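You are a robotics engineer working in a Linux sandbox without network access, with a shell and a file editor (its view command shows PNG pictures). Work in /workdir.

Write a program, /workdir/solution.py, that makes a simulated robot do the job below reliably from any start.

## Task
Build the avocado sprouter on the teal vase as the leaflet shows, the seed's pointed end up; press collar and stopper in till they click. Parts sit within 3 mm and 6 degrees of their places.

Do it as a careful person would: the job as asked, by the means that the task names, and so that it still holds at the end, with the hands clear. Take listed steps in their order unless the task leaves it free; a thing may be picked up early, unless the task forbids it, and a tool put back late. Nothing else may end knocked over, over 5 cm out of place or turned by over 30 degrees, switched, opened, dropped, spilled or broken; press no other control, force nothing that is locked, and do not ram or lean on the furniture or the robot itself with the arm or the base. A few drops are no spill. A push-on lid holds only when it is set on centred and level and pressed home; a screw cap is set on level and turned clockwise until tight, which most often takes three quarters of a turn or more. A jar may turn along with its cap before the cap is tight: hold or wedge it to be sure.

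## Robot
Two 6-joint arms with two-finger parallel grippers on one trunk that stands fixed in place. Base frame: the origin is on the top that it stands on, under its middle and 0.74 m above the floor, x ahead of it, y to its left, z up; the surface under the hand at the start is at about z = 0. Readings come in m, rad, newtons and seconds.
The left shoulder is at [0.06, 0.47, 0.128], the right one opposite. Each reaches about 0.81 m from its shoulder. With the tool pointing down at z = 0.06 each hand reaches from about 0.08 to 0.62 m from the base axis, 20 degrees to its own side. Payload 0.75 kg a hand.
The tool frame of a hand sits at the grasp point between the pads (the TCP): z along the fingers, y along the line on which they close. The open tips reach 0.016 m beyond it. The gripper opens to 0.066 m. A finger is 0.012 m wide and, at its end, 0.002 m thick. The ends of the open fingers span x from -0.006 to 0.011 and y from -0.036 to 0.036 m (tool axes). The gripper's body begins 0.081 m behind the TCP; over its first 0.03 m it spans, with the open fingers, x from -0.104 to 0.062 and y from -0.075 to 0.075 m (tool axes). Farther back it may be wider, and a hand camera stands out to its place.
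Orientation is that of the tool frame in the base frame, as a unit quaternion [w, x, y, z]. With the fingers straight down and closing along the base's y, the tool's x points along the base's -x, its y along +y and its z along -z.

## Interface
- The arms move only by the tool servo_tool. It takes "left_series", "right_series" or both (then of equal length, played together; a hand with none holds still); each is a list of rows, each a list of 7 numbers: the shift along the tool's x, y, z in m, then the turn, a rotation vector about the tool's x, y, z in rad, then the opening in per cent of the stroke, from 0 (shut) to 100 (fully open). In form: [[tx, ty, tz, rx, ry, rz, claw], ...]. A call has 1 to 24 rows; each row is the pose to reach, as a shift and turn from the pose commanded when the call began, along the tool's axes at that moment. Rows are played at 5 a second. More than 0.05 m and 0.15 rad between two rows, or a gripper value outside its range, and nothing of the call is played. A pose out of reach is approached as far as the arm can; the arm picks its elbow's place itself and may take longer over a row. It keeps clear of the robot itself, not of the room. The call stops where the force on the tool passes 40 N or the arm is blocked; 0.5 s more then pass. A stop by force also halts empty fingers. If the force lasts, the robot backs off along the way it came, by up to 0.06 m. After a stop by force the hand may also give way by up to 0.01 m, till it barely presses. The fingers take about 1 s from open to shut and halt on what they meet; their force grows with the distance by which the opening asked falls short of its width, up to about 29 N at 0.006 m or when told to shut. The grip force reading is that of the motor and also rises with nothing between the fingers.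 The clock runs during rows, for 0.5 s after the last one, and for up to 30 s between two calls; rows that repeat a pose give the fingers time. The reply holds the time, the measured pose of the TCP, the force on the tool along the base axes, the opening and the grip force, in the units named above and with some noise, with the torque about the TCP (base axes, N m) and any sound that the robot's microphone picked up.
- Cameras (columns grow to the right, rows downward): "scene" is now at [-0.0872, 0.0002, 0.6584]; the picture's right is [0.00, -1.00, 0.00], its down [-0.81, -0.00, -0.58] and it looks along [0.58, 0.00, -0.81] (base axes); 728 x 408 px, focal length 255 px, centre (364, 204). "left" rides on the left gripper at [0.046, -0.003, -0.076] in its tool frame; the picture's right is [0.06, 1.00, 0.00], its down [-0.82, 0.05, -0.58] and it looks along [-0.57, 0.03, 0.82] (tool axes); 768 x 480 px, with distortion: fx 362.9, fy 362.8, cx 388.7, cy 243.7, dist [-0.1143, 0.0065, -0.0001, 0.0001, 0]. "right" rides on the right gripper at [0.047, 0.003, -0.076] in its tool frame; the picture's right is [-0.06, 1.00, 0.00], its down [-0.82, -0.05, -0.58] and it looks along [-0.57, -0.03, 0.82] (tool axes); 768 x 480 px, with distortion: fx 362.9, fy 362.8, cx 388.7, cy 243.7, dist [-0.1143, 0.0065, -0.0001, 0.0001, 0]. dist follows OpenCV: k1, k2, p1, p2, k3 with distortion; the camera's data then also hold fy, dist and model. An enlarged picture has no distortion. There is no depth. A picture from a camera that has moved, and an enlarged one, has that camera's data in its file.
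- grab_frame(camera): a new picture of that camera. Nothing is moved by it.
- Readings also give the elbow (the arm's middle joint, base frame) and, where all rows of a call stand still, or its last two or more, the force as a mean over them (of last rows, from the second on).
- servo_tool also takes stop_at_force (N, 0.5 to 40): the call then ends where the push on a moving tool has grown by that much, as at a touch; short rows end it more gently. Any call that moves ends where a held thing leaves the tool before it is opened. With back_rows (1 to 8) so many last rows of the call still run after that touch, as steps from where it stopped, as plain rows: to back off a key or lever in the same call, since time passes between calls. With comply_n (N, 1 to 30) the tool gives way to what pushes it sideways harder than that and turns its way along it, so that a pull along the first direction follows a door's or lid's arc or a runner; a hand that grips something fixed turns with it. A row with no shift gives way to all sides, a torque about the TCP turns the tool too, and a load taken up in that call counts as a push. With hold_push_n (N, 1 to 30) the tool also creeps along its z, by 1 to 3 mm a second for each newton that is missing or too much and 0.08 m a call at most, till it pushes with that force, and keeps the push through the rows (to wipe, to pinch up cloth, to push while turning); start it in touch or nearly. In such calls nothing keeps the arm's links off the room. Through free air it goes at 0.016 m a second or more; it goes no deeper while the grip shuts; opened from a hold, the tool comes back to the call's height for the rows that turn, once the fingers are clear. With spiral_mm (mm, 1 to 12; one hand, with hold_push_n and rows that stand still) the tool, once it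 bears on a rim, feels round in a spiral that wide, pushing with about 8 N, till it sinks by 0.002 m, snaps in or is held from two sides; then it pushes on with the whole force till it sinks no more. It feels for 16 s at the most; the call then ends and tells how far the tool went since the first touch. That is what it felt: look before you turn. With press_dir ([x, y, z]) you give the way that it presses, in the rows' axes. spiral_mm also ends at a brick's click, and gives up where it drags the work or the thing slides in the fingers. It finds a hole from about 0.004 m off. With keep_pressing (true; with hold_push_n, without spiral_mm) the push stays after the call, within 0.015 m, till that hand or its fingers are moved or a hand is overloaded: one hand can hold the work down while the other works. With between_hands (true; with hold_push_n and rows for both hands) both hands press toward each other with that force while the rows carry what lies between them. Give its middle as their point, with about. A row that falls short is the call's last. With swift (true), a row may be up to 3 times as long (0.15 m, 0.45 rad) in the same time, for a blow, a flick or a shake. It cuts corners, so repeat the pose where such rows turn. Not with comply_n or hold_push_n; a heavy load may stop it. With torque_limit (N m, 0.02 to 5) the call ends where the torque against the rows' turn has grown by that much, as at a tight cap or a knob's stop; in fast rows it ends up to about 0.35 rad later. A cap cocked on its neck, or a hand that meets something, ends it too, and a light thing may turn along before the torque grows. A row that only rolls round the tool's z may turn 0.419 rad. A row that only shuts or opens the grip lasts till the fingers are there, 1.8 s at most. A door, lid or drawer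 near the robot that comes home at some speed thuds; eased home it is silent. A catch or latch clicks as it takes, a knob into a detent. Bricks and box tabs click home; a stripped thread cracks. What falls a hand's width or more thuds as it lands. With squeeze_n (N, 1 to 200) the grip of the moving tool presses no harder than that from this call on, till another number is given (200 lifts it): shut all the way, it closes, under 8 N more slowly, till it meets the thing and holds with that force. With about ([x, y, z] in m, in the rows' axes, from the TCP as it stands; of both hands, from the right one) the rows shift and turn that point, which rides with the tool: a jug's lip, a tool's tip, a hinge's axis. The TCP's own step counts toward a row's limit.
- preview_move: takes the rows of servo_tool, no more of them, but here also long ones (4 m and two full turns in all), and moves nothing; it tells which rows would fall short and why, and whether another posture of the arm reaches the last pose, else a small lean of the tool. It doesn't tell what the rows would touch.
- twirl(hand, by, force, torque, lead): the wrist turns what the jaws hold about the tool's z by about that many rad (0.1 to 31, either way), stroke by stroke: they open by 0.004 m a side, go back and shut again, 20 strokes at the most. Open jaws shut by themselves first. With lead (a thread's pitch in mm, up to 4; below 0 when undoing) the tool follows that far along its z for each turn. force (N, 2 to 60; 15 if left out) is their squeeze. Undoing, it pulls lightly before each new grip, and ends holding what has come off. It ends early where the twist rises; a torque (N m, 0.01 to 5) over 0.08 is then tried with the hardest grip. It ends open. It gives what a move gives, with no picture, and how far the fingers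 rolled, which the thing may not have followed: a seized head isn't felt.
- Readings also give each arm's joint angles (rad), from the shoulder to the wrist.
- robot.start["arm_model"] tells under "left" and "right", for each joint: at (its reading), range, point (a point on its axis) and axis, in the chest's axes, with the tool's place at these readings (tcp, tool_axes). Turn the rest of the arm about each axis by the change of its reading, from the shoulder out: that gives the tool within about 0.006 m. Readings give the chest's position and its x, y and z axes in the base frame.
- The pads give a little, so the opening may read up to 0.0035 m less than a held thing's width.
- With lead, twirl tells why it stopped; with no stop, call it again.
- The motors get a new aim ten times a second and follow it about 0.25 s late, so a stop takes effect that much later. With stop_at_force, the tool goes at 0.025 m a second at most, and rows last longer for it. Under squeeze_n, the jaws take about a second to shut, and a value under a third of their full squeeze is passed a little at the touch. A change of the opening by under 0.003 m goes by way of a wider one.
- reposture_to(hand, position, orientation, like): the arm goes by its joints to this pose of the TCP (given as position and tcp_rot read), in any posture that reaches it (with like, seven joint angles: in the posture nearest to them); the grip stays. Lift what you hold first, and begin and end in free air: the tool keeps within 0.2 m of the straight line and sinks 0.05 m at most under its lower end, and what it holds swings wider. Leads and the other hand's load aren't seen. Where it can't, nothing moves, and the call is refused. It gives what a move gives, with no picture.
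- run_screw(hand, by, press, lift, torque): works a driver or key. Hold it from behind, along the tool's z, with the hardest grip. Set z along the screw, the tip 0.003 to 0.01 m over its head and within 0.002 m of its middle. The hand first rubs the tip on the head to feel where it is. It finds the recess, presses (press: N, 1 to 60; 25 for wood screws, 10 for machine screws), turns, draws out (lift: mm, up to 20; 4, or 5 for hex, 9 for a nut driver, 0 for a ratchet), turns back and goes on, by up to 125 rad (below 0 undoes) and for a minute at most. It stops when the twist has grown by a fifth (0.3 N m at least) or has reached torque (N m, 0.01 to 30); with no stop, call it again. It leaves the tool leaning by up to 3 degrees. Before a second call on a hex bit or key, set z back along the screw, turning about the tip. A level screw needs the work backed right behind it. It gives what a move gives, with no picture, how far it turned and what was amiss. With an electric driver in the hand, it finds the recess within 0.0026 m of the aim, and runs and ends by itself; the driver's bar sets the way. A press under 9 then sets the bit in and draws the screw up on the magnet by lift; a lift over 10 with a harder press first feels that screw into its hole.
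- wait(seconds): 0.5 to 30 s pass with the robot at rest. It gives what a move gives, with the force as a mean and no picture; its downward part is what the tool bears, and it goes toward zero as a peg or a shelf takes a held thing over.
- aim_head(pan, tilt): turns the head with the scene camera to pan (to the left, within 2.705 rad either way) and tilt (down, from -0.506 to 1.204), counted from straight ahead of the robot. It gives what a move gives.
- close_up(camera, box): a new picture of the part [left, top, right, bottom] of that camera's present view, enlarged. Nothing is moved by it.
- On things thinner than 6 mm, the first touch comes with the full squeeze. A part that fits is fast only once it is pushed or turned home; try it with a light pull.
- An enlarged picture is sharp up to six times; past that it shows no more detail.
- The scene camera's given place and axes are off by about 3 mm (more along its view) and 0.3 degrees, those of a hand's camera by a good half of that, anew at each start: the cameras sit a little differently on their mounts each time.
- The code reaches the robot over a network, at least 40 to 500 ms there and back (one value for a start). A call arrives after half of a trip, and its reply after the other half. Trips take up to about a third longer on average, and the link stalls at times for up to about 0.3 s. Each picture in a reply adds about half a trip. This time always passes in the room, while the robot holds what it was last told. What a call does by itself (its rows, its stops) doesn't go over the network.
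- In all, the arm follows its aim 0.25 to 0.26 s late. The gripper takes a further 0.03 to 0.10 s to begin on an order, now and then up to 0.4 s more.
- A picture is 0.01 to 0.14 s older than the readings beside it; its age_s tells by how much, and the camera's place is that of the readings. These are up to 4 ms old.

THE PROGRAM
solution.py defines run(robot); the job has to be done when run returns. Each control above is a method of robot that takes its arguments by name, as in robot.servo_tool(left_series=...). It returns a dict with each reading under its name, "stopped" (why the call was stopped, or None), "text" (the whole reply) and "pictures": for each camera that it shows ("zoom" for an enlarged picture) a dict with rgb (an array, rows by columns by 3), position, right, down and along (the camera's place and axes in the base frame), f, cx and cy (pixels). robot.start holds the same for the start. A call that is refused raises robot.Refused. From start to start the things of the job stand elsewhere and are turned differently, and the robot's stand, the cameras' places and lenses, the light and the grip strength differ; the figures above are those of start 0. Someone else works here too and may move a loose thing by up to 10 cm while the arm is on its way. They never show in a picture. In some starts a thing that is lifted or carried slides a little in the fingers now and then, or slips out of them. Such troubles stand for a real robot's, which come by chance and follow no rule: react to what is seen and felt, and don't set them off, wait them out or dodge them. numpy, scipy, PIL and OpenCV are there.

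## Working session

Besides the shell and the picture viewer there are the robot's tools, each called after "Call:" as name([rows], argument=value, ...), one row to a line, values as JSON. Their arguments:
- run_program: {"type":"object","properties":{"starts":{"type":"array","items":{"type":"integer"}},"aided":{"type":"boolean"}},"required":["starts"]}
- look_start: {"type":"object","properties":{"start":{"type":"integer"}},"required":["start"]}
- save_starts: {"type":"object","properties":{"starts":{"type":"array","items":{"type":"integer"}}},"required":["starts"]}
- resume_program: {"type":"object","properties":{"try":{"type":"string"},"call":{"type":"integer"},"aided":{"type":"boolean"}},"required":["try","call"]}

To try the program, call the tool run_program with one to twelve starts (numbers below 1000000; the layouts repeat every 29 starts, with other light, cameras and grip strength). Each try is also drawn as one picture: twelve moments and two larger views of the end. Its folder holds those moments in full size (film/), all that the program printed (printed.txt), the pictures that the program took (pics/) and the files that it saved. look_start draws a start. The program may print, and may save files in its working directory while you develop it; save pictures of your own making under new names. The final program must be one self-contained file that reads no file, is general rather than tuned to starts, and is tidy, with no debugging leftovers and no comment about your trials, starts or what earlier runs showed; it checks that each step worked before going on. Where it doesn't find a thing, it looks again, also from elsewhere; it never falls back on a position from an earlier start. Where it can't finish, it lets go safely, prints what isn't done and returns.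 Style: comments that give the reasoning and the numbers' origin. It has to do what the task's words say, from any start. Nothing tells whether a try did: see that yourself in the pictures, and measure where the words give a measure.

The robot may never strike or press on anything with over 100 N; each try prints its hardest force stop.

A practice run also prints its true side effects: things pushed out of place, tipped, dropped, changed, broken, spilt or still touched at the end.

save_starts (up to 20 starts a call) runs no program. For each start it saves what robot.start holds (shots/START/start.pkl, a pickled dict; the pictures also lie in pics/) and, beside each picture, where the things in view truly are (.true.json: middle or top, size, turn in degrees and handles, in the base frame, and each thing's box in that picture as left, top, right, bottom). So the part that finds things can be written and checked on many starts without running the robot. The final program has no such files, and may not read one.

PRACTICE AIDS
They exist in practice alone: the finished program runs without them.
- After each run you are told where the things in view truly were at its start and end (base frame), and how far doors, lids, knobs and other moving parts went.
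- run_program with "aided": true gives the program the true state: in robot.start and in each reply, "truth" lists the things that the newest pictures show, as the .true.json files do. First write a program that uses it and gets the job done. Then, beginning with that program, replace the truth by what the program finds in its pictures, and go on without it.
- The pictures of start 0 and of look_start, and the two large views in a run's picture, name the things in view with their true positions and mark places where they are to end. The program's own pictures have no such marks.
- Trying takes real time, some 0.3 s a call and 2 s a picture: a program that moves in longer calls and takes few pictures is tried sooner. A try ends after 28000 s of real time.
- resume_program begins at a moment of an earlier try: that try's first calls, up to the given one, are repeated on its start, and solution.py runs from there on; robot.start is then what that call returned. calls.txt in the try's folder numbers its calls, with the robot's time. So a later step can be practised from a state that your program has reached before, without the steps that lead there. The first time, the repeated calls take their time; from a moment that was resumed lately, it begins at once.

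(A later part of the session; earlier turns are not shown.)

```bash
cd /workdir && cat src/70_survey.py src/80_scout.py src/85_plan.py; cat dev/tail.py
```

```text
# ------------------------------------------------------------------ finding things from above

# Lowest and highest tint of each thing against the wood's. Cork has the wood's own tint.
TINTS = {VASE: [(-9, -1.0), (-0.52, 0.2)], CRADLE: [(-0.2, 0.42), (0.2, 9)],
         SEED: [(0.11, -0.2), (0.42, 0.6)], DOME: [(-0.5, -0.45), (-0.18, -0.04)],
         STOPPER: [(0.46, -0.7), (9, 0.5)], "paper": [(-0.42, -0.75), (-0.12, -0.22)]}


def tinted(view, thing):
    tint, bright = tints(view)
    low, high = TINTS[thing]
    mask = np.uint8(bright & ((tint - view.wood > low) & (tint - view.wood < high)).all(2))
    # Where two colours meet, a seam of two or three pixels has the tints in between.
    return cv2.morphologyEx(mask, cv2.MORPH_OPEN, disc(2)) > 0


def stitch(views):
    """Pictures from one eye as a single one that looks straight down, a pixel to the
    millimetre of table. In it every level circle or rectangle keeps its form."""
    cells, total, weight = level_grid(MAP_LOW, MAP_COUNT, MM), 0, 0
    for view in views:
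        pixels = view.project(cells)
        inside = cv2.distanceTransform(np.uint8(view.open), cv2.DIST_L1, 3)
        share = sample(inside, pixels)[..., None] ** 2
        total, weight = total + share * sample(np.float32(view.rgb), pixels), weight + share
    eye = views[0].p
    row, column = (eye[:2] - MAP_LOW) / MM + 0.5
    plan = View({"rgb": total / np.maximum(weight, 1e-6), "position": eye, "right": [0, 1, 0],
                 "down": [1, 0, 0], "along": -UP, "f": eye[2] / MM, "cx": column, "cy": row})
    plan.open *= weight[..., 0] > 1
    plan.cells = cells
    return plan


def off_robot(plan, arms):
    """The part of the plan that the mast and the parked arms leave free."""
    x, y = plan.cells[..., 0], plan.cells[..., 1]
    free = (plan.open > 0) & (x > -0.062) & (np.hypot(np.maximum(x, 0), y) > POLE_FOOT + 4 * MM)
    for arm in arms:
        inward = np.maximum((arm.shoulder[1] - y) * np.sign(arm.shoulder[1]), 0)
        free &= np.hypot(np.maximum(x - arm.shoulder[0], 0), inward) > ARM_FOOT + 5 * MM
    return free


def find_leaflet(plan, free):
    """The middle of the front edge of the largest sheet of paper, and the sheet's axes."""
    count, labels, stats, _ = cv2.connectedComponentsWithStats(
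        np.uint8(grown(tinted(plan, "paper") & free, 4)))
    best = 1 + np.argmax(stats[1:, cv2.CC_STAT_AREA]) if count > 1 else 0
    if not best or stats[best, cv2.CC_STAT_AREA] < 12000:  # twice the dome's, which is as pale
        return None
    # Only what lies in long runs counts, so a dome in front of the sheet is not taken for it.
    points = plan.cells[::2, ::2][labels[::2, ::2] == best]
    best = (0, 0, 0)
    for angle in np.arange(-30, 30, 0.5) * DEG:
        counts = np.bincount(np.int32(points @ heading(angle) / (4 * MM)) + 100, minlength=9)
        jumps = counts[2:] - counts[:-2]
        best = max(best, (jumps.max(), angle, (np.argmax(jumps) - 98.5) * 4 * MM))
    R = about_z(best[1])
    local = points @ R - [best[2], 0, 0]
    ends = np.percentile(local[(local[:, 0] > 0) & (local[:, 0] < 0.02), 1], [1, 99])
    return R @ [best[2] - 3 * MM, ends.mean(), 0], R


def open_table(plan, room):
    """The part of the plan that neither the robot nor any thing found so far covers."""
    free = off_robot(plan, room.arms) & (plan.cells[..., 0] < WALL_AHEAD) \
        & (plan.cells[..., 1] > WALL_RIGHT)
    outlines = [body.surface() for body in room.bodies.values()]
    if room.leaflet is not None:
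        run = LEAFLET_TOP / np.tan(LEAFLET_SLOPE)
        corners = [(x, side * LEAFLET_WIDTH / 2, z) for x, z in ((0, 0), (run, LEAFLET_TOP))
                   for side in (-1.04, 1.04)]
        outlines.append(room.leaflet[0] + corners @ room.leaflet[1].T)
    for points in outlines:
        free &= ~grown(plan.covered(points), 6)
    return free


def find_tray(plan, free):
    """The rectangle of the tray's size that has the most edge along all four of its sides."""
    shade = cv2.resize(plan.log.mean(2), None, fx=0.5, fy=0.5, interpolation=cv2.INTER_AREA)
    slopes = np.dstack(np.gradient(shade)) * free[::2, ::2, None]
    size, (tall, wide) = shade.shape[::-1], np.int32((TRAY_HALF - 2 * MM) / (2 * MM))
    best = (0.02, None)  # bare wood gives about half of this
    for angle in np.arange(-90, 90, 2.0):
        warp = cv2.getRotationMatrix2D((size[0] / 2, size[1] / 2), angle, 1)
        warp[1, 2] += (size[0] - size[1]) / 2
        turned = cv2.warpAffine(slopes, warp, (size[0],) * 2)[..., ::-1] @ np.float32(warp[:, :2].T)
        edges = np.minimum(np.abs(turned), 0.08)
        upright, level = cv2.blur(edges[..., 0], (3, 2 * tall)), cv2.blur(edges[..., 1], (2 * wide, 3))
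        sides = [np.roll(upright, wide, 1), np.roll(upright, -wide, 1),
                 np.roll(level, tall, 0), np.roll(level, -tall, 0)]
        _, score, _, at = cv2.minMaxLoc(np.abs(np.prod(sides, 0)) ** 0.25)
        if score > best[0]:
            column, row = cv2.invertAffineTransform(warp) @ [*at, 1]
            middle = np.r_[MAP_LOW + (2 * np.array([row, column]) + 0.5) * MM, 0]
            best = (score, (middle, about_z(-angle * DEG)))
    log("tray", round(best[0], 3))  # DEBUG
    return best[1]


def resting(shape, view, pixel, room, axis=UP):
    """The part at rest with this axis and with its middle at this pixel."""
    height = shape.height / 2 if abs(axis[2]) > 0.5 else shape.radius
    middle = on_plane(view.p, view.rays(pixel), height)
    middle = on_plane(view.p, view.rays(pixel), height + room.floor(middle))
    return Body(shape, middle - axis * shape.height / 2, axis)


def spots(plan, shape, room):
    """The pixels where the part's middle may be, the likeliest first."""
    free = open_table(plan, room)
    if shape in TINTS:
        evidence = np.float32(tinted(plan, shape) & free)
    else:
        # The collar is what has edges much sharper than the grain and is nothing else.
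        free &= np.abs(room.beyond_tray(plan.cells) + 2 * MM) > 10 * MM
        slope = length(np.dstack(np.gradient(blur(plan.log.mean(2), 0.8))))
        evidence = np.float32(np.clip((slope - 0.02) / 0.03, 0, 1) * free)
    width = (int(1.6 * shape.radius / MM) | 1,) * 2
    for _ in range(3):
        _, share, _, pixel = cv2.minMaxLoc(cv2.blur(cv2.blur(evidence, width), width))
        log("  spot", shape.name, round(share, 2))  # DEBUG
        if share < 0.05:
            return
        yield pixel
        cv2.circle(evidence, pixel, width[0], 0, -1)


# ------------------------------------------------------------------ looking round

# Reach, height, yaw off the arm's line and pitch for calibration, and the least turn of the
# waist outwards. They set each joint well apart and keep the camera steeply over the grain.
CALIBRATION_POSES = ((0.30, 0.16, 0, -25, -15), (0.26, 0.14, 20, -25, -85),
                     (0.34, 0.19, -60, -20, -85), (0.44, 0.12, 55, -10, -85),
                     (0.52, 0.10, 0, 12, -85))
# Reach and turn of the waist from which a hand sees what the head cannot.
LOOKOUTS = ((0.30, -80), (0.44, -60), (0.44, -35), (0.34, -5))
# The ways in which a part that has not gone into its seat may lean.
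LEANINGS = np.concatenate([heading(np.arange(ways) * 2 * np.pi / ways) * angle * DEG for angle, ways
                           in ((0, 1), (11, 6), (24, 8), (42, 10), (64, 12), (88, 12))])


class Scout:
    """Keeps the room's picture of the table up to date."""

    def __init__(self, link):
        self.link = link
        self.arms = [Arm(link, "left"), Arm(link, "right")]
        self.room = Room(self.arms)
        self.calibration = self.overview = None

    def go(self, arm, goal, wary=False):
        """Move to the true joints goal; a wary arm looks again before it comes down."""
        arm.bend()
        across, down, speed = self.room.route(arm, goal)
        if wary:
            arm.follow(across, speed)
            self.confirm(arm)
            arm.follow(down, speed / 2)
        else:
            arm.follow(np.r_[across, down], speed)

    def park(self, arm):
        if np.abs(arm.joints - PARKED).max() > 0.15:
            self.go(arm, PARKED)

    def zoom(self, points):
        """The head's enlarged picture of these points."""
        pixels = self.overview.project(np.array(points))
        low = np.clip(pixels.min(0), 0, self.overview.size - 20)
        high = np.clip(pixels.max(0), low + 20, self.overview.size)
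        return self.calibration.correct(self.link.picture("scene", [*low, *high]))

    def zoom_on(self, *bodies):
        points = np.concatenate([body.surface() for body in bodies])
        margin = self.overview.R @ [0.045, 0.045, 0]
        return self.zoom(np.r_[points - margin, points + margin])

    def confirm(self, arm=None):
        """Make sure that all that the head or this hand can see is still where it was."""
        room = self.room
        things = [room.pile(), *room.loose()]
        view = self.zoom_on(*things)
        cameras = [(view, self.zoom_on)]
        if arm is not None:
            points, radii = room.balls(arm, arm.joints, arm.width, arm.load)
            for point, pixel, radius in zip(points, view.project(points), radii + 15 * MM):
                cv2.circle(view.open, np.int32(np.clip(pixel, -9999, 9999)),
                           int(radius * view.scale(point)), 0, -1)
            cameras.append((arm.look(), arm.look_at))
        for thing in things:
            others, scores = [other for other in things + room.loads() if other is not thing], []
            for view, enlarge in cameras:
                if max(scores, default=0) < FOUND and thing.share_seen(view, others) > 0.8:
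                    scores.append(fit(thing, [view], 2 * MM, DEG, others=others).score)
                    log("  confirm", thing.shape.name, enlarge.__name__, round(scores[-1], 2))  # DEBUG
                    if scores[-1] < FOUND:
                        scores.append(refit(thing, [enlarge(thing)], MM, DEG, [0 * UP], others).score)
            if max(scores, default=1) < FOUND:
                for view, enlarge in cameras:  # DEBUG
                    show(view, things, "gone_" + enlarge.__name__)  # DEBUG
                raise Setback(f"the {thing.shape.name} is no longer where it was")

    def recognise(self, guess, view, reach):
        """How a loose part lies near the guess: the way of resting that fits the view best."""
        shape = guess.shape
        others, pixel = self.room.near(shape, guess.middle), view.project(guess.middle)
        # The seed cannot stand on its point.
        ends = [UP, -UP] if shape in PARTS and shape is not SEED else [UP]
        sides = heading(np.arange(12) * np.pi / 6) if shape in PARTS else []
        guesses = slide([resting(shape, view, pixel, self.room, axis) for axis in (*ends, *sides)],
                        view, reach, others)
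        guesses[len(ends):] = sorted(guesses[len(ends):], key=score_of)[-3:]
        found = []
        for body in guesses + ([guess] if guess.score else []):
            # A part may stand a few degrees aslant, with its rim on the tray's.
            lean = [3, 3, 0] if abs(body.axis[2]) > 0.5 else [4, 4, 10]
            body = fit(body, [view], np.array([2, 2, 0.7]) * MM, np.array(lean) * DEG, others=others)
            found.append(vouched(body, view, others))
        log("   ", shape.name, [round(b.score, 2) for b in found])  # DEBUG
        return max(found, key=lambda body: body.score + 0.05 * (body.axis[2] > 0.5))

    def on_pile(self, shape, view):
        """How the part sits at its seat, going by this view."""
        seat = self.room.seat(shape)
        others = self.room.near(shape, seat.p)
        return vouched(refit(seat, [view], 1.5 * MM, 2 * DEG, LEANINGS, others), view, others)

    def take_stock(self, view):
        """Note which parts are on the vase still, and whether the next one is perched there."""
        room = self.room
        while room.built and self.on_pile(room.built[-1], view).score < 0.7 * FOUND:
            del room.bodies[room.built.pop()]
        for shape in filter(room.lacks, PARTS[len(room.built):][:1]):
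            body = self.on_pile(shape, view)
            log("  perched?", shape.name, round(body.score, 2))  # DEBUG
            if body.score > 1.4 * FOUND:  # the pile's own edges flatter the score
                room.enter(body)

    def search(self, plan, enlarge):
        """Look in a plan for all that is not found yet; enlarge gives a closer picture."""
        room = self.room
        # Each thing that is found is left out of the search for the fainter ones after it.
        for shape in filter(room.lacks, (VASE, CRADLE, STOPPER, SEED, DOME, COLLAR)):
            for pixel in spots(plan, shape, room):
                forms = [Pile(room.built), VASE] if shape is VASE and room.built else [shape]
                guess = resting(forms[0], plan, pixel, room)
                view = enlarge(guess)
                body = max((self.recognise(Body(form, guess.p), view, 25 * MM) for form in forms),
                           key=score_of)
                show(view, [body], "find")  # DEBUG
                if body.score > FOUND:
                    log("  found", shape.name, np.round(body.axis, 2), truth(body))  # DEBUG
                    room.enter(body)
                    if shape is VASE:
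                        room.enter(room.pile())
                        self.take_stock(view)
                    break

    def survey(self):
        """Find the leaflet, the tray, the vase and the loose parts with the head."""
        room = self.room
        plan = stitch([self.zoom([[x, y, 0] for x in xs for y in ys])
                       for xs in ((-0.09, 0.22), (0.2, 0.7)) for ys in ((-0.64, -0.28), (-0.3, 0.12), (0.1, 0.54))])
        # Between the two arms' feet most of what the head sees is table.
        middle = level_grid([0.05, -0.3], (30, 65), 10 * MM).reshape(-1, 3)
        plan.wood = self.calibration.wood["scene"] = wood_tint(plan, middle)
        room.bodies = {}
        room.leaflet = find_leaflet(plan, off_robot(plan, self.arms))
        room.tray = find_tray(plan, open_table(plan, room))
        self.search(plan, self.zoom_on)
        return plan

    def look_round(self):
        """Let the hands look from other sides for whatever the head has not found."""
        room = self.room
        for arm in self.arms[::-1]:
            for reach, waist in LOOKOUTS:
                yaw = np.sign(arm.shoulder[1]) * waist * DEG
                q = arm.inverse(arm.shoulder * [1, 1, 0] + heading(yaw) * reach + 0.2 * UP,
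                                hand_axes(yaw, -12 * DEG))
                if any(map(room.lacks, (VASE, *PARTS))) and not arm.load and room.admits(arm, q, 0.03):
                    arm.opening = STROKE
                    self.go(arm, q)
                    plan = stitch([arm.look()])
                    plan.wood = self.calibration.wood[arm.side]
                    self.search(plan, arm.look_at)
            self.park(arm)

    def over_grain(self, arm, reach, height, yaw, pitch, waist):
        """The joints for a calibration pose, with the waist turned to where it sees bare wood."""
        bearings = np.sign(arm.shoulder[1]) * np.arange(waist, 11, 5) * DEG
        postures = arm.inverse(arm.shoulder * [1, 1, 0] + heading(bearings) * reach + height * UP,
                               hand_axes(bearings + yaw * DEG, pitch * DEG))
        postures = postures[self.room.admits(arm, postures, 0.04)]
        view, bare, wood = arm.mask_fingers(arm.lens), self.calibration.bare, []
        for view.p, view.R in zip(*arm.camera(arm.read_joints(postures))):
            wood.append(np.sum(view.shows(bare) & (length(bare - view.p) < 1.4 * view.p[2])))
        # The first bearings lead over the middle of the table, where the work is.
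        return postures[np.argmax(np.array(wood) >= 0.7 * max(wood))] if wood else None

    def calibrate(self, arm):
        """Show the hand's camera the grain from several postures, if need be again from higher."""
        sighted = arm.sight_fingers()
        for rise, enough in ((0.0, 5), (0.06, 4)):
            for reach, height, *angles in CALIBRATION_POSES:
                q = self.over_grain(arm, reach, height + rise, *angles)
                if q is not None and self.calibration.learnt(arm) < enough:
                    with suppress(Setback):  # the other postures will do
                        self.go(arm, q)
                        sighted = sighted or arm.sight_fingers()
                        self.calibration.learn(arm, arm.look())
        self.park(arm)

    def begin(self):
        """Raise the arms, find everything and calibrate the hands."""
        self.calibration = Calibration(self.arms)
        for arm in self.arms:
            arm.adopt(0 * ARM_DOUBT)
            arm.bend()
            arm.follow([arm.joints + [0, -0.3, 0, 0, 0, 0], PARKED])
        self.link.call("aim_head", pan=0.0, tilt=1.1)
        self.overview = self.link.picture("scene")
        room, plan = self.room, self.survey()
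        # The table top ends about 4 cm short of the right wall.
        self.calibration.chart(plan, open_table(plan, room) & (plan.cells[..., 1] > WALL_RIGHT + 0.06)
                               & (room.beyond_tray(plan.cells) > 15 * MM))
        for arm in self.arms:
            self.calibrate(arm)
        for place in [body.p for body in room.bodies.values()] + \
                [thing[0] for thing in (room.tray, room.leaflet) if thing]:
            place += self.calibration.drift(place)
        for arm in self.arms:
            arm.calibrated = self.calibration.learnt(arm) >= 3
        self.look_round()


# ------------------------------------------------------------------ choosing grips

YAWS = np.arange(24) * np.pi / 12
PITCHES = np.arange(-50, 56, 7.5) * DEG
ROLLS = np.arange(-45, 46, 15) * DEG
BEST_PITCH = 10 * DEG  # the camera sees down on the work, and a little under the held part
PITCH_SCOPE = 19 * DEG  # farther from that, the seat's rim leaves the picture

Move = namedtuple("Move", "cost arm R load target")


def jaws_for(shape):
    return min(STROKE, 2 * shape.radius + 16 * MM)


def held(shape, axis):
    """The part between the pads, with this axis in the tool frame."""
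    height = TIP_HEIGHTS[shape] + ((PAD - FINGER[:2]) @ axis).max()
    return Body(shape, PAD - axis * height, axis)


def grip_place(body, R):
    """Where the TCP goes to take the body with the tool's axes R."""
    return body.p - R @ held(body.shape, R.T @ body.axis).p


def standoff(shape):
    """How far back along the fingers the hand is clear of a part."""
    return max(35 * MM, shape.height - TIP_HEIGHTS[shape] + 12 * MM)


def lift_over(room, target):
    """How high over its target a part's foot is clear of all that it goes into or over."""
    tops = [body.at(body.shape.height)[2] for body in room.bodies.values()
            if body.shape is not target.shape and length((body.p - target.p)[:2]) < 15 * MM]
    return max(tops, default=target.p[2]) - target.p[2]


def strain(room, arm, p, R, shape, away):
    """What each hand pose costs, together with the pose that lies away from it."""
    cost = 0
    for place in (p, p + away):
        q = arm.inverse(place, R)
        gaps, leeway = room.ball_gaps(arm, q, jaws_for(shape), skip=[shape]), arm.leeway(q)
        crowding = (np.maximum(1 - gaps / (15 * MM), 0) ** 2).sum(-1)
        cost = cost + np.where((gaps.min(-1) > 0.4 * MM) & (leeway > 0.05),
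                               0.1 * crowding + 0.05 / np.maximum(leeway, 0.05)
                               + 0.2 * q[..., 3] ** 2 + 0.04 * q[..., 5] ** 2, np.inf)
    for place, axes in room.shunned:
        # The trace of the turn between two sets of axes is over 2.8 within 25 degrees.
        cost = cost + 0.7 * (length(p - place) < 15 * MM) * ((R * axes).sum((-1, -2)) > 2.8)
    return cost


def best_setting(room, arm, load, target):
    """Cost and tool axes of the best way to set a held part at the target."""
    R = hand_axes(0.0, 0.0)
    if target.axis[2] > 0.5:
        R, spins = swing(R @ load.axis, target.axis) @ R, about_z(YAWS)
    else:
        level = unit(R @ load.axis * [1, 1, 0])
        R, spins = swing(R @ load.axis, level) @ R, about_z([bearing(target.axis) - bearing(level)])
    lean = abs(np.arctan2(R[0, 2], -R[2, 2]) - BEST_PITCH)
    blind = max(lean - PITCH_SCOPE, 0) * (target.p[2] > VASE.height / 2)
    R = spins @ R
    # A part that sits too deep in the fingers may sink its last 2.5 mm by itself.
    costs = strain(room, arm, target.middle - R @ load.middle + 2.5 * MM * UP, R, load.shape,
                   UP * (lift_over(room, target) + 20 * MM))
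    return costs.min() + 2 * lean ** 2 + 50 * blind, R[np.argmin(costs)]


def grips(room, arm, body):
    """Cost and tool axes of the best grip for each way that the part can sit in the hand."""
    # The fingers close across the part's axis, and the hand may stand anywhere round that.
    if abs(body.axis[2]) > 0.7:
        yaws, spins = [0.0], swing(np.sign(body.axis[2]) * UP, body.axis) @ about_z(YAWS)
    else:
        yaws, spins = [bearing(body.axis), bearing(-body.axis)], turn(np.outer(ROLLS, body.axis))
    for yaw in yaws:
        for pitch in PITCHES:
            R = spins @ hand_axes(yaw, pitch)
            places = np.array([grip_place(body, axes) for axes in R])
            costs = strain(room, arm, places, R, body.shape, -R[..., 2] * standoff(body.shape))
            if np.isfinite(costs.min()):
                yield costs.min(), R[np.argmin(costs)]


def free_spots(room, shape):
    """A few clear places on the table that both hands reach, the roomiest first."""
    spots = level_grid([0.1, -0.2], (16, 18), 0.02).reshape(-1, 3)
    spots = spots[room.beyond_tray(spots) > shape.radius + 15 * MM]
    # The gripper is some 4 cm wider at the height of the vase than a part is at its foot.
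    space = np.minimum(room.gaps(spots + 0.02 * UP, [shape]),
                       room.gaps(spots + 0.1 * UP, [shape]) - 0.04)
    reach = np.max([length((spots - arm.shoulder)[:, :2]) for arm in room.arms], 0)
    worth = np.where(space > shape.radius + 8 * MM, np.minimum(space, 0.08) - 0.5 * reach, -9)
    for _ in range(4):
        if worth.max() > -9:
            spot = spots[np.argmax(worth)]
            worth[length(spots - spot) < 0.07] = -9
            yield spot


def holds_on(room, body):
    """The ways to take a loose part, as moves that have no target yet."""
    return [Move(cost, arm, R, held(body.shape, R.T @ body.axis), None)
            for arm in room.arms if arm.calibrated for cost, R in grips(room, arm, body)]


def plan_move(room, holds, seat):
    """The best move of a part with one of these holds: to its seat or, where none serves for
    that, to a spot on the table from which one does, righting the part on the way."""

    def best(moves):
        return min(moves, key=lambda move: move.cost, default=Move(np.inf, *[None] * 4))

    def towards(target, choices):
        return best(hold._replace(target=target, cost=hold.cost
                                  + best_setting(room, hold.arm, hold.load, target)[0])
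                    for hold in choices)

    def by_way_of(stop, target, extra):
        move = towards(stop, holds)
        if target and np.isfinite(move.cost):
            extra += towards(target, holds_on(room, stop)).cost
        return move._replace(cost=move.cost + extra)

    moves = [towards(seat, holds)] if seat else []
    log("  direct", round(best(moves).cost, 2))  # DEBUG
    if holds and best(moves).cost > 2.5:  # two easy moves cost about that much together
        shape = holds[0].load.shape
        stands = [Body(shape, spot) for spot in free_spots(room, shape)]
        moves += [by_way_of(stand, seat, 1) for stand in stands]
        # No grip gives half a turn, and few give a quarter. So a part on its head, or one
        # that lies badly, is first laid down such that the next move can stand it up.
        for stand, axis in product(stands, heading(np.arange(6) * np.pi / 3)):
            if best(moves).cost > 12:
                side = Body(shape, stand.at(shape.radius) - axis * shape.height / 2, axis)
                moves.append(by_way_of(side, stand, 5))
    if not np.isfinite(best(moves).cost):
        raise Setback("no hold serves for the next part where it is")
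    return best(moves)


import pickle, time
CALLS=[0]; TRUTH={}; QUIET=[False]; SPY=[None]
TN={'vase':'sprouting vase','collar':'cork collar','cradle':'seed cradle','seed':'avocado seed','dome':'glass dome','stopper':'vent stopper'}
np.set_printoptions(suppress=True,linewidth=200)
def log(*a,**k):
    with open('log.txt','a') as f: print(*a,file=f,**k)
def note(*a):
    print(f'[{CALLS[0]}]',*a); log(f'[{CALLS[0]}]',*a)
def pack(v):
    if not isinstance(v,View): return v
    d={k:x for k,x in v.__dict__.items() if k not in('log','cells')}
    d['rgb']=np.uint8(v.rgb) if v.rgb.dtype==np.uint8 else np.float16(v.rgb); d['open']=np.uint8(v.open); return d
def keep(*a):
    with open('keep.pkl','ab') as f: pickle.dump([pack(x) for x in a],f)
class Spy:
    def __init__(self,r): SPY[0]=self; self.r=r; self.start=r.start; self.Refused=r.Refused; keep('start',{k:v for k,v in r.start.items()})
    def __getattr__(self,n):
        def f(**k):
            CALLS[0]+=1; out=getattr(self.r,n)(**k)
            if out.get('pictures'): TRUTH.clear()
            for t in out.get('truth',[]) or []: TRUTH[t['name']]=t
            if out.get('heard') or out.get('stopped'): note('   heard',out.get('heard'),'stopped',out.get('stopped'))
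            if 'short' in out.get('text',''): note([l for l in out['text'].split('\n') if 'short' in l])
            return out
        return f
def truth(b):
    t=TRUTH.get(TN[b.shape.name]); me=f"mine {np.round(b.middle/MM,1)} {angle_between(b.axis,UP)/DEG:.1f}"
    return '| '+me if t is None else f"| true {t['centre']} tilt {t['tilt']} "+me
def show(v,bodies,tag):
    im=(255*(v.rgb[...,::-1]/255.)**.7).astype(np.uint8).copy()
    im[cv2.Canny(np.uint8(v.open*255),50,100)>0]=(255,0,255)
    for b in bodies:
        for u in v.project(b.edges(v)[0]): cv2.circle(im,tuple(int(x) for x in u*16),18,(0,255,0),-1,cv2.LINE_AA,4)
    cv2.imwrite(f'dbg_{CALLS[0]:03d}_{tag}.jpg',im)
    room=SPY[0].job.room; B=lambda b:('pile' if isinstance(b.shape,Pile) else b.shape.name,b.p,b.axis,b.score)
    d=pack(v); d['rgb']=cv2.imencode('.png',d['rgb'])[1]; d['open']=cv2.imencode('.png',d['open'])[1]
    pickle.dump((d,[B(b) for b in bodies],[B(b) for b in room.bodies.values()],len(room.built),dict(TRUTH)),open(f'dbg_{CALLS[0]:03d}_{tag}.pkl','wb'))
import os
def snapshot(job):
    G={id(v):k for k,v in Job.__init__.__globals__.items() if isinstance(v,Shape) or isinstance(v,type) and v.__module__==Job.__module__}
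    class P(pickle.Pickler):
        def persistent_id(s,o):
            if id(o) in G: return ('g',G[id(o)])
            if isinstance(o,Spy): return ('robot',0)
            if isinstance(o,np.ndarray) and o.size>200000:
                n=f'big_{id(o)}.npy'
                if not os.path.exists(n): np.save(n,o)
                return ('f',n)
    with open(f'state_{CALLS[0]}.pkl','wb') as f: P(f).dump(job)
def restore(robot):
    d,c=open('/workdir/dev/resume.txt').read().split(); CALLS[0]=int(c)
    class U(pickle.Unpickler):
        def persistent_load(s,p): return Job.__init__.__globals__[p[1]] if p[0]=='g' else robot if p[0]=='robot' else np.load(f'/workdir/runs/{d}/{p[1]}')
    job=U(open(f'/workdir/runs/{d}/state_{c}.pkl','rb')).load()
    for a in job.arms: a.play([a.aim])
    return job
```

```bash
cd /workdir && ls runs/038_start60 | grep -v -e '^dbg' -e '^state' -e '^big' ; for s in 58 59 60 63 67 77; do echo == $s; grep -a '^final' runs/038_start$s/log.txt | cut -c1-170; done; df -h /workdir | tail -1; nproc; free -g | head -2
```

```text
calls.txt
film
film.png
keep.pkl
log.txt
pics
printed.txt
solution.py
== 58
final collar [0.5 0.2 0.8] [ 1.  -0.2] 0.13 | true [0.332, 0.074, 0.115] tilt 0 mine [331.7  71.3 114.5] 1.0
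final cradle [ 0.1 -0.1  0.1] [-0.3  0.3] 0.17 | true [0.331, 0.074, 0.126] tilt 0 mine [331.7  71.4 125.5] 0.4
final seed [-6.6 -0.6  0.9] [-42.8  28.3] 0.15 | true [0.33, 0.073, 0.145] tilt 0 mine [324.9  71.  145.1] 63.7
final dome [ 0.6  0.4 -0.1] [-0.  -0.1] 0.46 | true [0.33, 0.075, 0.167] tilt 0 mine [332.1  72.  166.1] 0.1
final stopper [ 0.   0.4 -0.2] [-1.  -0.2] 0.87 | true [0.33, 0.075, 0.211] tilt 0 mine [331.6  72.  210. ] 1.1
== 59
final collar [0.4 0.5 0.3] [1.2 0.3] 0.0 | true [0.326, 0.101, 0.115] tilt 0 mine [328.5 101.3 114.5] 1.2
final cradle [ 0.1 -0.2  0. ] [0.1 0.2] 0.2 | true [0.326, 0.1, 0.126] tilt 0 mine [328.4 100.4 126. ] 0.3
final seed [-0.1 -1.7 -0.2] [ 0.3 -0.1] 0.64 | true [0.327, 0.099, 0.145] tilt 0 mine [328.2  98.9 144.4] 0.3
final dome [-0.3  0.  -0.4] [-0.9  0. ] 0.47 | true [0.326, 0.1, 0.167] tilt 0 mine [328.  100.6 166.4] 0.9
final stopper [ 0.4  0.1 -0.1] [-0.6  0.3] 0.75 | true [0.326, 0.1, 0.211] tilt 0 mine [328.7 100.6 210.5] 0.7
== 60
final collar [0.8 0.4 0.6] [ 1.8 -0.3] 0.24 | true [0.204, 0.077, 0.115] tilt 0 mine [207.6  75.8 114.7] 1.8
final cradle [ 1.5  0.9 -0.9] [-2.3 -2.2] 0.25 | true [0.204, 0.078, 0.126] tilt 0 mine [208.7  76.9 125. ] 3.2
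final seed [-1.1  1.4 -0.4] [-0.1  0. ] 0.46 | true [0.202, 0.079, 0.145] tilt 0 mine [206.1  77.4 144.2] 0.1
final dome [ 0.4  0.2 -1.4] [2.6 0.9] 0.39 | true [0.203, 0.077, 0.167] tilt 0 mine [207.6  76.2 165.3] 2.7
final stopper [-0.   0.1 -0.1] [-0.6 -0.1] 0.92 | true [0.203, 0.077, 0.211] tilt 0 mine [207.2  76.1 210.5] 0.6
== 63
final collar [0.7 0.3 0.7] [1.4 0.2] 0.18 | true [0.273, 0.091, 0.115] tilt 0 mine [275.2  90.3 114.9] 1.5
final cradle [ 0.  -0.1  0.1] [-0.1  0.4] 0.19 | true [0.273, 0.091, 0.126] tilt 0 mine [275.3  89.8 126. ] 0.4
final seed [ 0.1 -1.6 -0.1] [0.3 0.1] 0.68 | true [0.273, 0.089, 0.145] tilt 0 mine [275.4  88.2 144.5] 0.3
final dome [ 0.7  0.  -0. ] [ 0.3 -0.1] 0.4 | true [0.272, 0.091, 0.167] tilt 0 mine [275.9  89.9 166.7] 0.3
final stopper [ 0.  -0.1 -0.1] [-0.3  0. ] 0.98 | true [0.272, 0.091, 0.211] tilt 0 mine [275.3  89.7 210.5] 0.3
== 67
final collar [ 0.2 -0.5  0. ] [ 0.7 -0.5] 0.07 | true [0.377, 0.168, 0.115] tilt 0 mine [378.2 165.2 114.6] 0.9
final cradle [ 0.2 -0.1 -0. ] [-0.1 -0. ] 0.19 | true [0.376, 0.168, 0.126] tilt 0 mine [377.8 166.  126.2] 0.1
final seed [-0.4 -0.  -0.1] [0.4 0.1] 0.8 | true [0.376, 0.169, 0.145] tilt 0 mine [377.2 166.1 144.8] 0.4
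final dome [-0.1  0.5 -0.5] [-0.5  0.1] 0.51 | true [0.376, 0.169, 0.167] tilt 0 mine [377.5 166.6 166.6] 0.5
final stopper [0.3 0.6 0.1] [-0.4 -0.3] 0.82 | true [0.376, 0.169, 0.211] tilt 0 mine [377.9 166.8 211.1] 0.5
== 77
final collar [0.9 0.1 0.6] [-0.8  0.4] 0.07 | true [0.206, 0.055, 0.115] tilt 0 mine [207.4  55.8 114.7] 0.9
final cradle [ 0.  -0.1 -0. ] [0.2 0.3] 0.21 | true [0.205, 0.055, 0.126] tilt 0 mine [207.   56.2 125.9] 0.4
final seed [-1.1 -0.7 -0.2] [0.9 0.6] 0.53 | true [0.205, 0.055, 0.145] tilt 0 mine [205.8  55.7 144.4] 1.1
final dome [0.7 0.4 0.2] [ 0.7 -0.4] 0.41 | true [0.205, 0.055, 0.167] tilt 0 mine [207.6  56.7 166.9] 0.8
final stopper [ 0.   0.4 -0.2] [-0.8 -0.2] 0.88 | true [0.205, 0.055, 0.211] tilt 0 mine [206.9  56.8 210.3] 0.9
/dev/vda        252G  4.0G   78G   5% /
2
               total        used        free      shared  buff/cache   available
Mem:               3           0           3           0           0           3
```

```bash
cd /workdir && cat runs/038_start59/printed.txt | cut -c1-220; echo; cat runs/038_start77/printed.txt | cut -c1-220; cat dev/ed.py; cat dev/lib.py
```

```text
[43] collar left 0.94 pitch 25 [0.327 0.101 0.104]
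[74] press
[86]    heard snap stopped None
[90] cradle right 2.46 pitch 25 [0.329 0.1   0.118]
[100] ["right hand out of reach, approached as far as the arm can: row 2 (row 2: the arm would meet the robot's body; short by 0.005 m and 0.0 rad)"]
[100] Setback: the right arm was stopped: out of reach
[115] cradle right 2.14 pitch 25 [0.326 0.1   0.117]
[155] seed left 0.69 pitch 9 [0.328 0.101 0.122]
[197] dome right 1.64 pitch 3 [ 0.12 -0.06  0.  ]
[223] dome left 0.32 pitch 17 [0.329 0.101 0.126]
[254]   peck failed dome [ 1.  -3.6  8.5]
[269] stopper right 2.04 pitch 3 [ 0.12 -0.06  0.  ]
[296] stopper left 0.69 pitch 17 [0.329 0.1   0.2  ]
[337] press
[345]    heard snap stopped None
The sprouter is built.

[42] collar right 0.75 pitch 10 [0.208 0.058 0.104]
[82]    heard snap stopped None
[84]   peck failed collar [ 0.2 -0.5  4.3]
[85]    heard pop stopped None
[92]    heard snap stopped None
[96]   peck failed collar [ 0.2 -1.5  4.4]
[97]    heard pop stopped None
[105]    heard snap stopped None
[106]   peck failed collar [ 0.5 -0.8  4.4]
[107]    heard pop stopped None
[121] collar left 0.65 pitch 17 [0.209 0.057 0.103]
[154] press
[163]    heard snap stopped None
[167] cradle right 0.79 pitch 10 [0.21  0.057 0.118]
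[203]   peck failed cradle [0.8 0.3 4.2]
[221]   peck failed cradle [ 0.2 -1.3  3.9]
[236]   peck failed cradle [ 0.5 -0.4  4.3]
[260]   peck failed cradle [-1.9 -0.7 12.9]
[273]   peck failed cradle [ 0.4 -1.1  3.8]
[288]   peck failed cradle [ 0.4 -0.2  3.9]
[306]   peck failed cradle [ 0.1 -0.5  4.4]
[325]   peck failed cradle [ 0.3 -1.1  3.9]
[341]   peck failed cradle [0.6 0.4 4.4]
[364]   peck failed cradle [ 0.2 -1.6  3.7]
[382] seed right 0.73 pitch 17 [0.207 0.055 0.123]
[412]   peck failed seed [0.9 2.9 2.6]
[426]   peck failed seed [0.4 1.4 2.8]
[439]   peck failed seed [0.2 2.3 2.6]
[466]   peck failed seed [0.3 1.4 2.5]
[481]   peck failed seed [0.6 0.8 2.7]
[499]   peck failed seed [0.4 2.4 2.4]
[519]   peck failed seed [0.6 0.5 3. ]
[538]   peck failed seed [0.4 1.6 2.5]
[558]   peck failed seed [1.  1.7 2.9]
[575]   peck failed seed [-0.4  1.3  1.7]
[601]   peck failed seed [0.2 0.2 1.7]
[613]   peck failed seed [0.1 1.7 1.8]
[632]   peck failed seed [0.6 0.8 3.1]
[646]   peck failed seed [ 0.1 -0.1  3. ]
[665]   peck failed seed [ 0.5 -0.5  2.6]
[684]   peck failed seed [-0.4  0.5  2.6]
[701]   peck failed seed [0.1 1.5 2.8]
[714]   peck failed seed [-0.   2.3  3.2]
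[728]   peck failed seed [0.4 2.2 2.6]
[741]   peck failed seed [-0.1  1.8  2.5]
[757]   peck failed seed [0.1 2.3 2.6]
[777]   peck failed seed [0.3 0.9 3. ]
[801]   peck failed seed [ 0.1 -1.8  2.6]
[802]    heard pop stopped None
[813]    heard snap stopped None
[813]   peck failed seed [-0.2  0.5  2. ]
[828]   peck failed seed [0.3 1.9 2.1]
[847]   peck failed seed [-0.6  0.9  2.1]
[860]   peck failed seed [0.4 1.6 2.2]
[875] seed left 0.6 pitch 17 [0.207 0.055 0.122]
[902] dome left 0.28 pitch 10 [0.207 0.056 0.125]
[940] stopper right 11.59 pitch -43 [ 0.126 -0.09   0.013]
[966] ["right hand out of reach, approached as far as the arm can: row 7 (row 7: the arm would meet the robot's body; short by 0.004 m and 0.0 rad)"]
[966] Setback: the right arm was stopped: out of reach
[977] stopper right 4.01 pitch -42 [0.36 0.02 0.  ]
[1007] stopper left 0.67 pitch 16 [0.206 0.055 0.199]
[1037] press
[1044]    heard snap stopped None
The sprouter is built.
def sub(f,a,b):
    f='/workdir/src/'+f; s=open(f).read(); assert s.count(a)==1,(f,a,s.count(a)); open(f,'w').write(s.replace(a,b))
def cut(f,a,b,new):
    f='/workdir/src/'+f; s=open(f).read(); i=s.index(a); j=len(s) if b is None else s.index(b,i); open(f,'w').write(s[:i]+new+s[j:])
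import pickle,glob,sys,time,json,os
for f in sorted(glob.glob('/workdir/src/*.py')): exec(compile(open(f).read(),f,'exec'))
sys.path.insert(0,'/workdir'); from mont import mont
np.set_printoptions(precision=2,suppress=True,linewidth=200)
def loadpic(f):
    d=json.load(open(f[:-4]+'.json')); d['rgb']=cv2.imread(f)[...,::-1].copy(); return d
def mkview(d):
    v=View.__new__(View); v.__dict__.update(d); v.open=v.open.astype(np.float32); v.log=np.log(v.rgb.astype(np.float32)+12); return v
def draw(v,bodies,crop=None,size=420,gam=0.8):
    im=(255*(v.rgb[...,::-1]/255.)**gam).astype(np.uint8)
    if crop is None: c=v.size/2; k=1; W,H=v.size
    else: c=v.project(crop[0]); k=size/2/(crop[1]*v.scale(crop[0])); W=H=size
    M=np.array([[k,0,W/2-k*c[0]],[0,k,H/2-k*c[1]]]); im=cv2.warpAffine(im,M,(int(W),int(H)),flags=cv2.INTER_CUBIC)
    op=cv2.warpAffine(v.open,M,(int(W),int(H)))>.5; im[cv2.Canny(op.astype(np.uint8)*255,50,100)>0]=(255,0,255)
    for b in bodies:
        P,_=b.edges(v,[o for o in bodies if o is not b])
        for u in v.project(P)@M[:,:2].T+M[:,2]: cv2.circle(im,tuple(np.int32(u*16)),12,(0,255,0),-1,cv2.LINE_AA,4)
    return im
NAMES={'sprouting vase':VASE,'cork collar':COLLAR,'seed cradle':CRADLE,'avocado seed':SEED,'glass dome':DOME,'vent stopper':STOPPER}
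def layout(d):
    s=int(d.rstrip('/').split('start')[-1]) if isinstance(d,str) else d
    return {t['name']:t for f in glob.glob(f'/workdir/shots/{s%29}/pics/*.true.json') for t in json.load(open(f))['things']}
def log(*a,**k): pass
def state(run,c):
    class U(pickle.Unpickler):
        def persistent_load(s,p): return globals()[p[1]] if p[0]=='g' else None if p[0]=='robot' else np.load(f'/workdir/runs/{run}/{p[1]}')
    return U(open(f'/workdir/runs/{run}/state_{c}.pkl','rb')).load()
def states(run): return sorted(int(f.split('_')[-1][:-4]) for f in glob.glob(f'/workdir/runs/{run}/state_*.pkl'))
def shown(f):
    d,bs,rb,n,T=pickle.load(open(f,'rb')); d['rgb']=cv2.imdecode(d['rgb'],1); d['open']=cv2.imdecode(d['open'],0)
    S={s.name:s for s in (VASE,*PARTS)}; S['pile']=Pile(PARTS[:n]); B=lambda t:Body(S[t[0]],*t[1:])
    room=Room([]); room.built=list(PARTS[:n])
    for t in rb: room.enter(B(t))
    sc=Scout.__new__(Scout); sc.room=room
    return mkview(d),[B(t) for t in bs],sc,T
```

```bash
cd /workdir && grep -a -n -A14 'peck dome' runs/038_start59/log.txt | cut -c1-200 | head -50; grep -a -A16 'peck seed' runs/038_start60/log.txt | cut -c1-200 | head -30
```

```text
338:  peck dome 0.0006 0.0011
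339-    nudge [-1.2  1.8 -2.7] err [-1.8  2.6 -1.4] want [0.  0.  7.5 0.5 0.4] got [-0.1 -6.9 20.8  1.3 -2.1] F [ 2.5 -2.7  0.5]
340-    nudge [ 1.1 -1.5  0.4] err [-0.   0.4 -0.6] want [-0.   0.   0.  -0.3 -7.4] got [ 0.1 -0.3  2.2  0.6 -8.5] F [-0.5 -0.2  0.7]
341-    nudge [ 0.2 -0.5  0.4] err [-0.2  0.5 -0.6] want [ 0.   0.   0.  -0.6 -2.1] got [-0.   0.3  0.2  0.  -0.2] F [1.  0.  0.2]
342-    nudge [ 0.2 -0.5  0.5] err [-0.6  0.3 -0.7] want [ 0.   0.   0.  -0.6 -2.2] got [-1.   0.3  0.1  0.1  0.3] F [-0.9  1.5 -0.3]
343-    nudge [ 0.6 -0.6  0.9] err [-0.7  0.4 -2.2] want [-0.   0.   0.   0.6 -3.3] got [-0.5  2.8  0.   0.3 -0.3] F [-0.9  3.4 -0.5]
344-    nudge [ 0.7 -0.4  1.8] err [ 0.5  0.2 -1.4] want [-0.   0.  -5.7  1.1  3.5] got [ 0.4  3.2 -5.9  2.9  3.3] F [-1.8  3.9 -1.8]
345-    nudge [-0.2 -0.3  1.5] err [ 0.1  0.1 -1.4] want [-0.   0.  -5.1 -1.5  5.3] got [-0.4  0.1 -0.4 -0.1 -0.1] F [-2.9  4.  -2.3]
346-   lower [0.2 0.2 4.2] tilt 0.7 push -4.3 1
347-    nudge [-0.1 -0.1 -3. ] err [ 0.6 -2.5  1.5] want [  0.    0.   10.3  -0.5 -11.6] got [ -0.3   3.    2.2  -4.5 -12. ] F [ 0.2 -0.8  5. ]
348-   lower [ 0.7 -2.4  2.8] tilt 0.4 push 3.0 1
349-    nudge [-0.4  1.2 -2.8] err [ 0.8 -2.3  2.6] want [ 0.   0.   8.6  1.8 -4.9] got [-1.2 -1.   3.1  1.1 -8.4] F [ 2.1 -3.4 10. ]
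350-   lower [ 1.2 -3.6  2.6] tilt 0.2 push 8.0 1
351-[254]   peck failed dome [ 1.  -3.6  8.5]
352-    nudge [-0.7  2.7  5. ] err [-2.6  1.8 -5. ] want [  0.    0.  -19.2   4.2  31.8] got [-0.5  0.8 -5.6  1.2 28.7] F [-3.7  6.2 -3.1]
--
358:  peck dome 0.0012 0.0015
359-    nudge [-0.2  1.  -1.4] err [ 0.1  1.4 -6.3] want [  5.  -42.   70.4  -8.4 -76.6] got [  3.2 -30.5  72.8  -1.2 -74.8] F [ 4.3 -7.1  0.7]
360-    nudge [-0.1 -0.8  4.3] err [-0.2  1.1 -1.9] want [ -0.    0.  -14.5  -2.4  14.3] got [ 1.6  0.  -8.7 -3.5 11.9] F [-1.4  0.3 -4.3]
361-    nudge [ 0.1 -1.   2.5] err [ 0.  -0.1  1.3] want [ 0.   0.  -8.  -2.2  5.4] got [ -1.4  -1.1 -10.6   0.3   7.8] F [-1.3  0.7 -3.4]
362-   lower [0.  0.2 6.6] tilt 1.0 push -5.4 1
363-    nudge [-0.  -0.1 -3. ] err [ 0.7 -1.7  0.6] want [ -0.    0.   10.4  -0.3 -12.1] got [  1.1  -0.6  10.7  -4.1 -19.8] F [ 3.6 -5.   0.4]
364-   lower [ 0.7 -1.5  4.3] tilt 0.3 push -1.6 1
365-    nudge [-0.4  0.8 -3. ] err [ 0.2  0.7 -0.5] want [-0.   0.   9.6  0.8 -7.6] got [ 2.1 -1.  12.6 -1.2 -9.1] F [ 2.7 -2.9 -0.5]
366-   lower [ 0.5 -0.1  0.7] tilt 0.5 push -2.5 1
367-    nudge [-0.3  0.  -1.2] err [ 0.2  0.3 -1.4] want [ 0.   0.   4.  -0.8 -3.9] got [ 0.4 -0.5  9.5 -0.3 -9.6] F [ 3.  -4.3 -1.1]
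368-   lower [ 0.4  0.3 -1.9] tilt 0.4 push -3.1 1
369-   lower [-0.  -0.   4.1] tilt 0.4 push -3.1 1
370-    nudge [ 0.  0. -3.] err [-0.8  1.  -1.4] want [ -0.    0.   10.4  -0.  -12.2] got [  0.   -0.6  15.1   0.  -12.4] F [ 4.3 -5.7  0.3]
371-   lower [-0.8  1.  -0.3] tilt 0.5 push -1.7 1
372-      refit 0.61 0.61
  peck seed 0.0006 0.0011
   lower [-1.6 -0.8 17.7] tilt 0.7 push 0.0 1
    nudge [ 0.8  0.4 -3. ] err [ 2.5  0.2 -1.8] want [  0.    0.   10.6  -2.8 -13.2] got [ -2.1   5.7   6.5  -7.7 -12.5] F [1.9 8.2 2.4]
   lower [ 1.7 -0.2 12.9] tilt 0.3 push 0.0 1
    nudge [-0.8  0.1 -3. ] err [ 0.1 -0.2 -0.7] want [ 0.   0.   9.9  3.9 -9.4] got [ -0.   -1.1  14.2   3.1 -13. ] F [ 1.   1.6 -0.2]
   lower [ 1.  -0.3  9.2] tilt 0.4 push -2.2 1
    nudge [-0.5  0.2 -3. ] err [ 0.1 -0.4  3. ] want [  0.    0.   10.1   2.5 -10.5] got [-0.1 -0.  -0.3  1.6  1.8] F [ 1.3  2.7 -0.4]
   lower [ 0.6 -0.6  9.2] tilt 0.5 push -2.4 1
    nudge [-0.3  0.3 -3. ] err [ 0.8  0.1 -3.6] want [  0.    0.   10.3   1.8 -11.4] got [ -0.6   0.2  22.3  -0.3 -25.1] F [2.  9.1 1.3]
   lower [ 1.1 -0.2  2.6] tilt 0.6 push -0.7 1
    nudge [-0.6  0.1 -2.6] err [ 0.2 -0.1  1.1] want [ 0.   0.   8.7  2.7 -9. ] got [ 0.7 -0.2  5.4  0.1 -5.3] F [3.1 8.7 1.8]
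   lower [ 0.7 -0.2  1.1] tilt 0.6 push -0.2 1
    nudge [-0.4  0.1 -1.2] err [-1.2 -0.6 -0.8] want [ 0.   0.   4.1  1.7 -4.4] got [-0.3 -0.7  7.3  7.1 -3.7] F [ 1.9 10.   1.4]
   lower [-0.9 -0.7 -0.9] tilt 1.0 push -0.6 1
    nudge [ 0.5  0.4 -0. ] err [-0.5 -0.5  0. ] want [ 0.   0.   0.7 -1.6 -3. ] got [-0.  -0.4  0.6 -0.  -0.2] F [1.9 8.9 0.5]
    nudge [ 0.5  0.5 -0. ] err [ 0.9 -1.   0.2] want [ 0.   0.   0.7 -1.5 -3.3] got [-0.1 -0.7  0.6 -6.5  0.3] F [2.2 4.7 1.6]
    nudge [-0.3  0.8 -0.1] err [0.5 1.1 1. ] want [ 0.   0.   1.1  2.1 -4.2] got [-0.1 -0.5  0.   1.6 -8.3] F [-0.3  3.5 -0.5]
```

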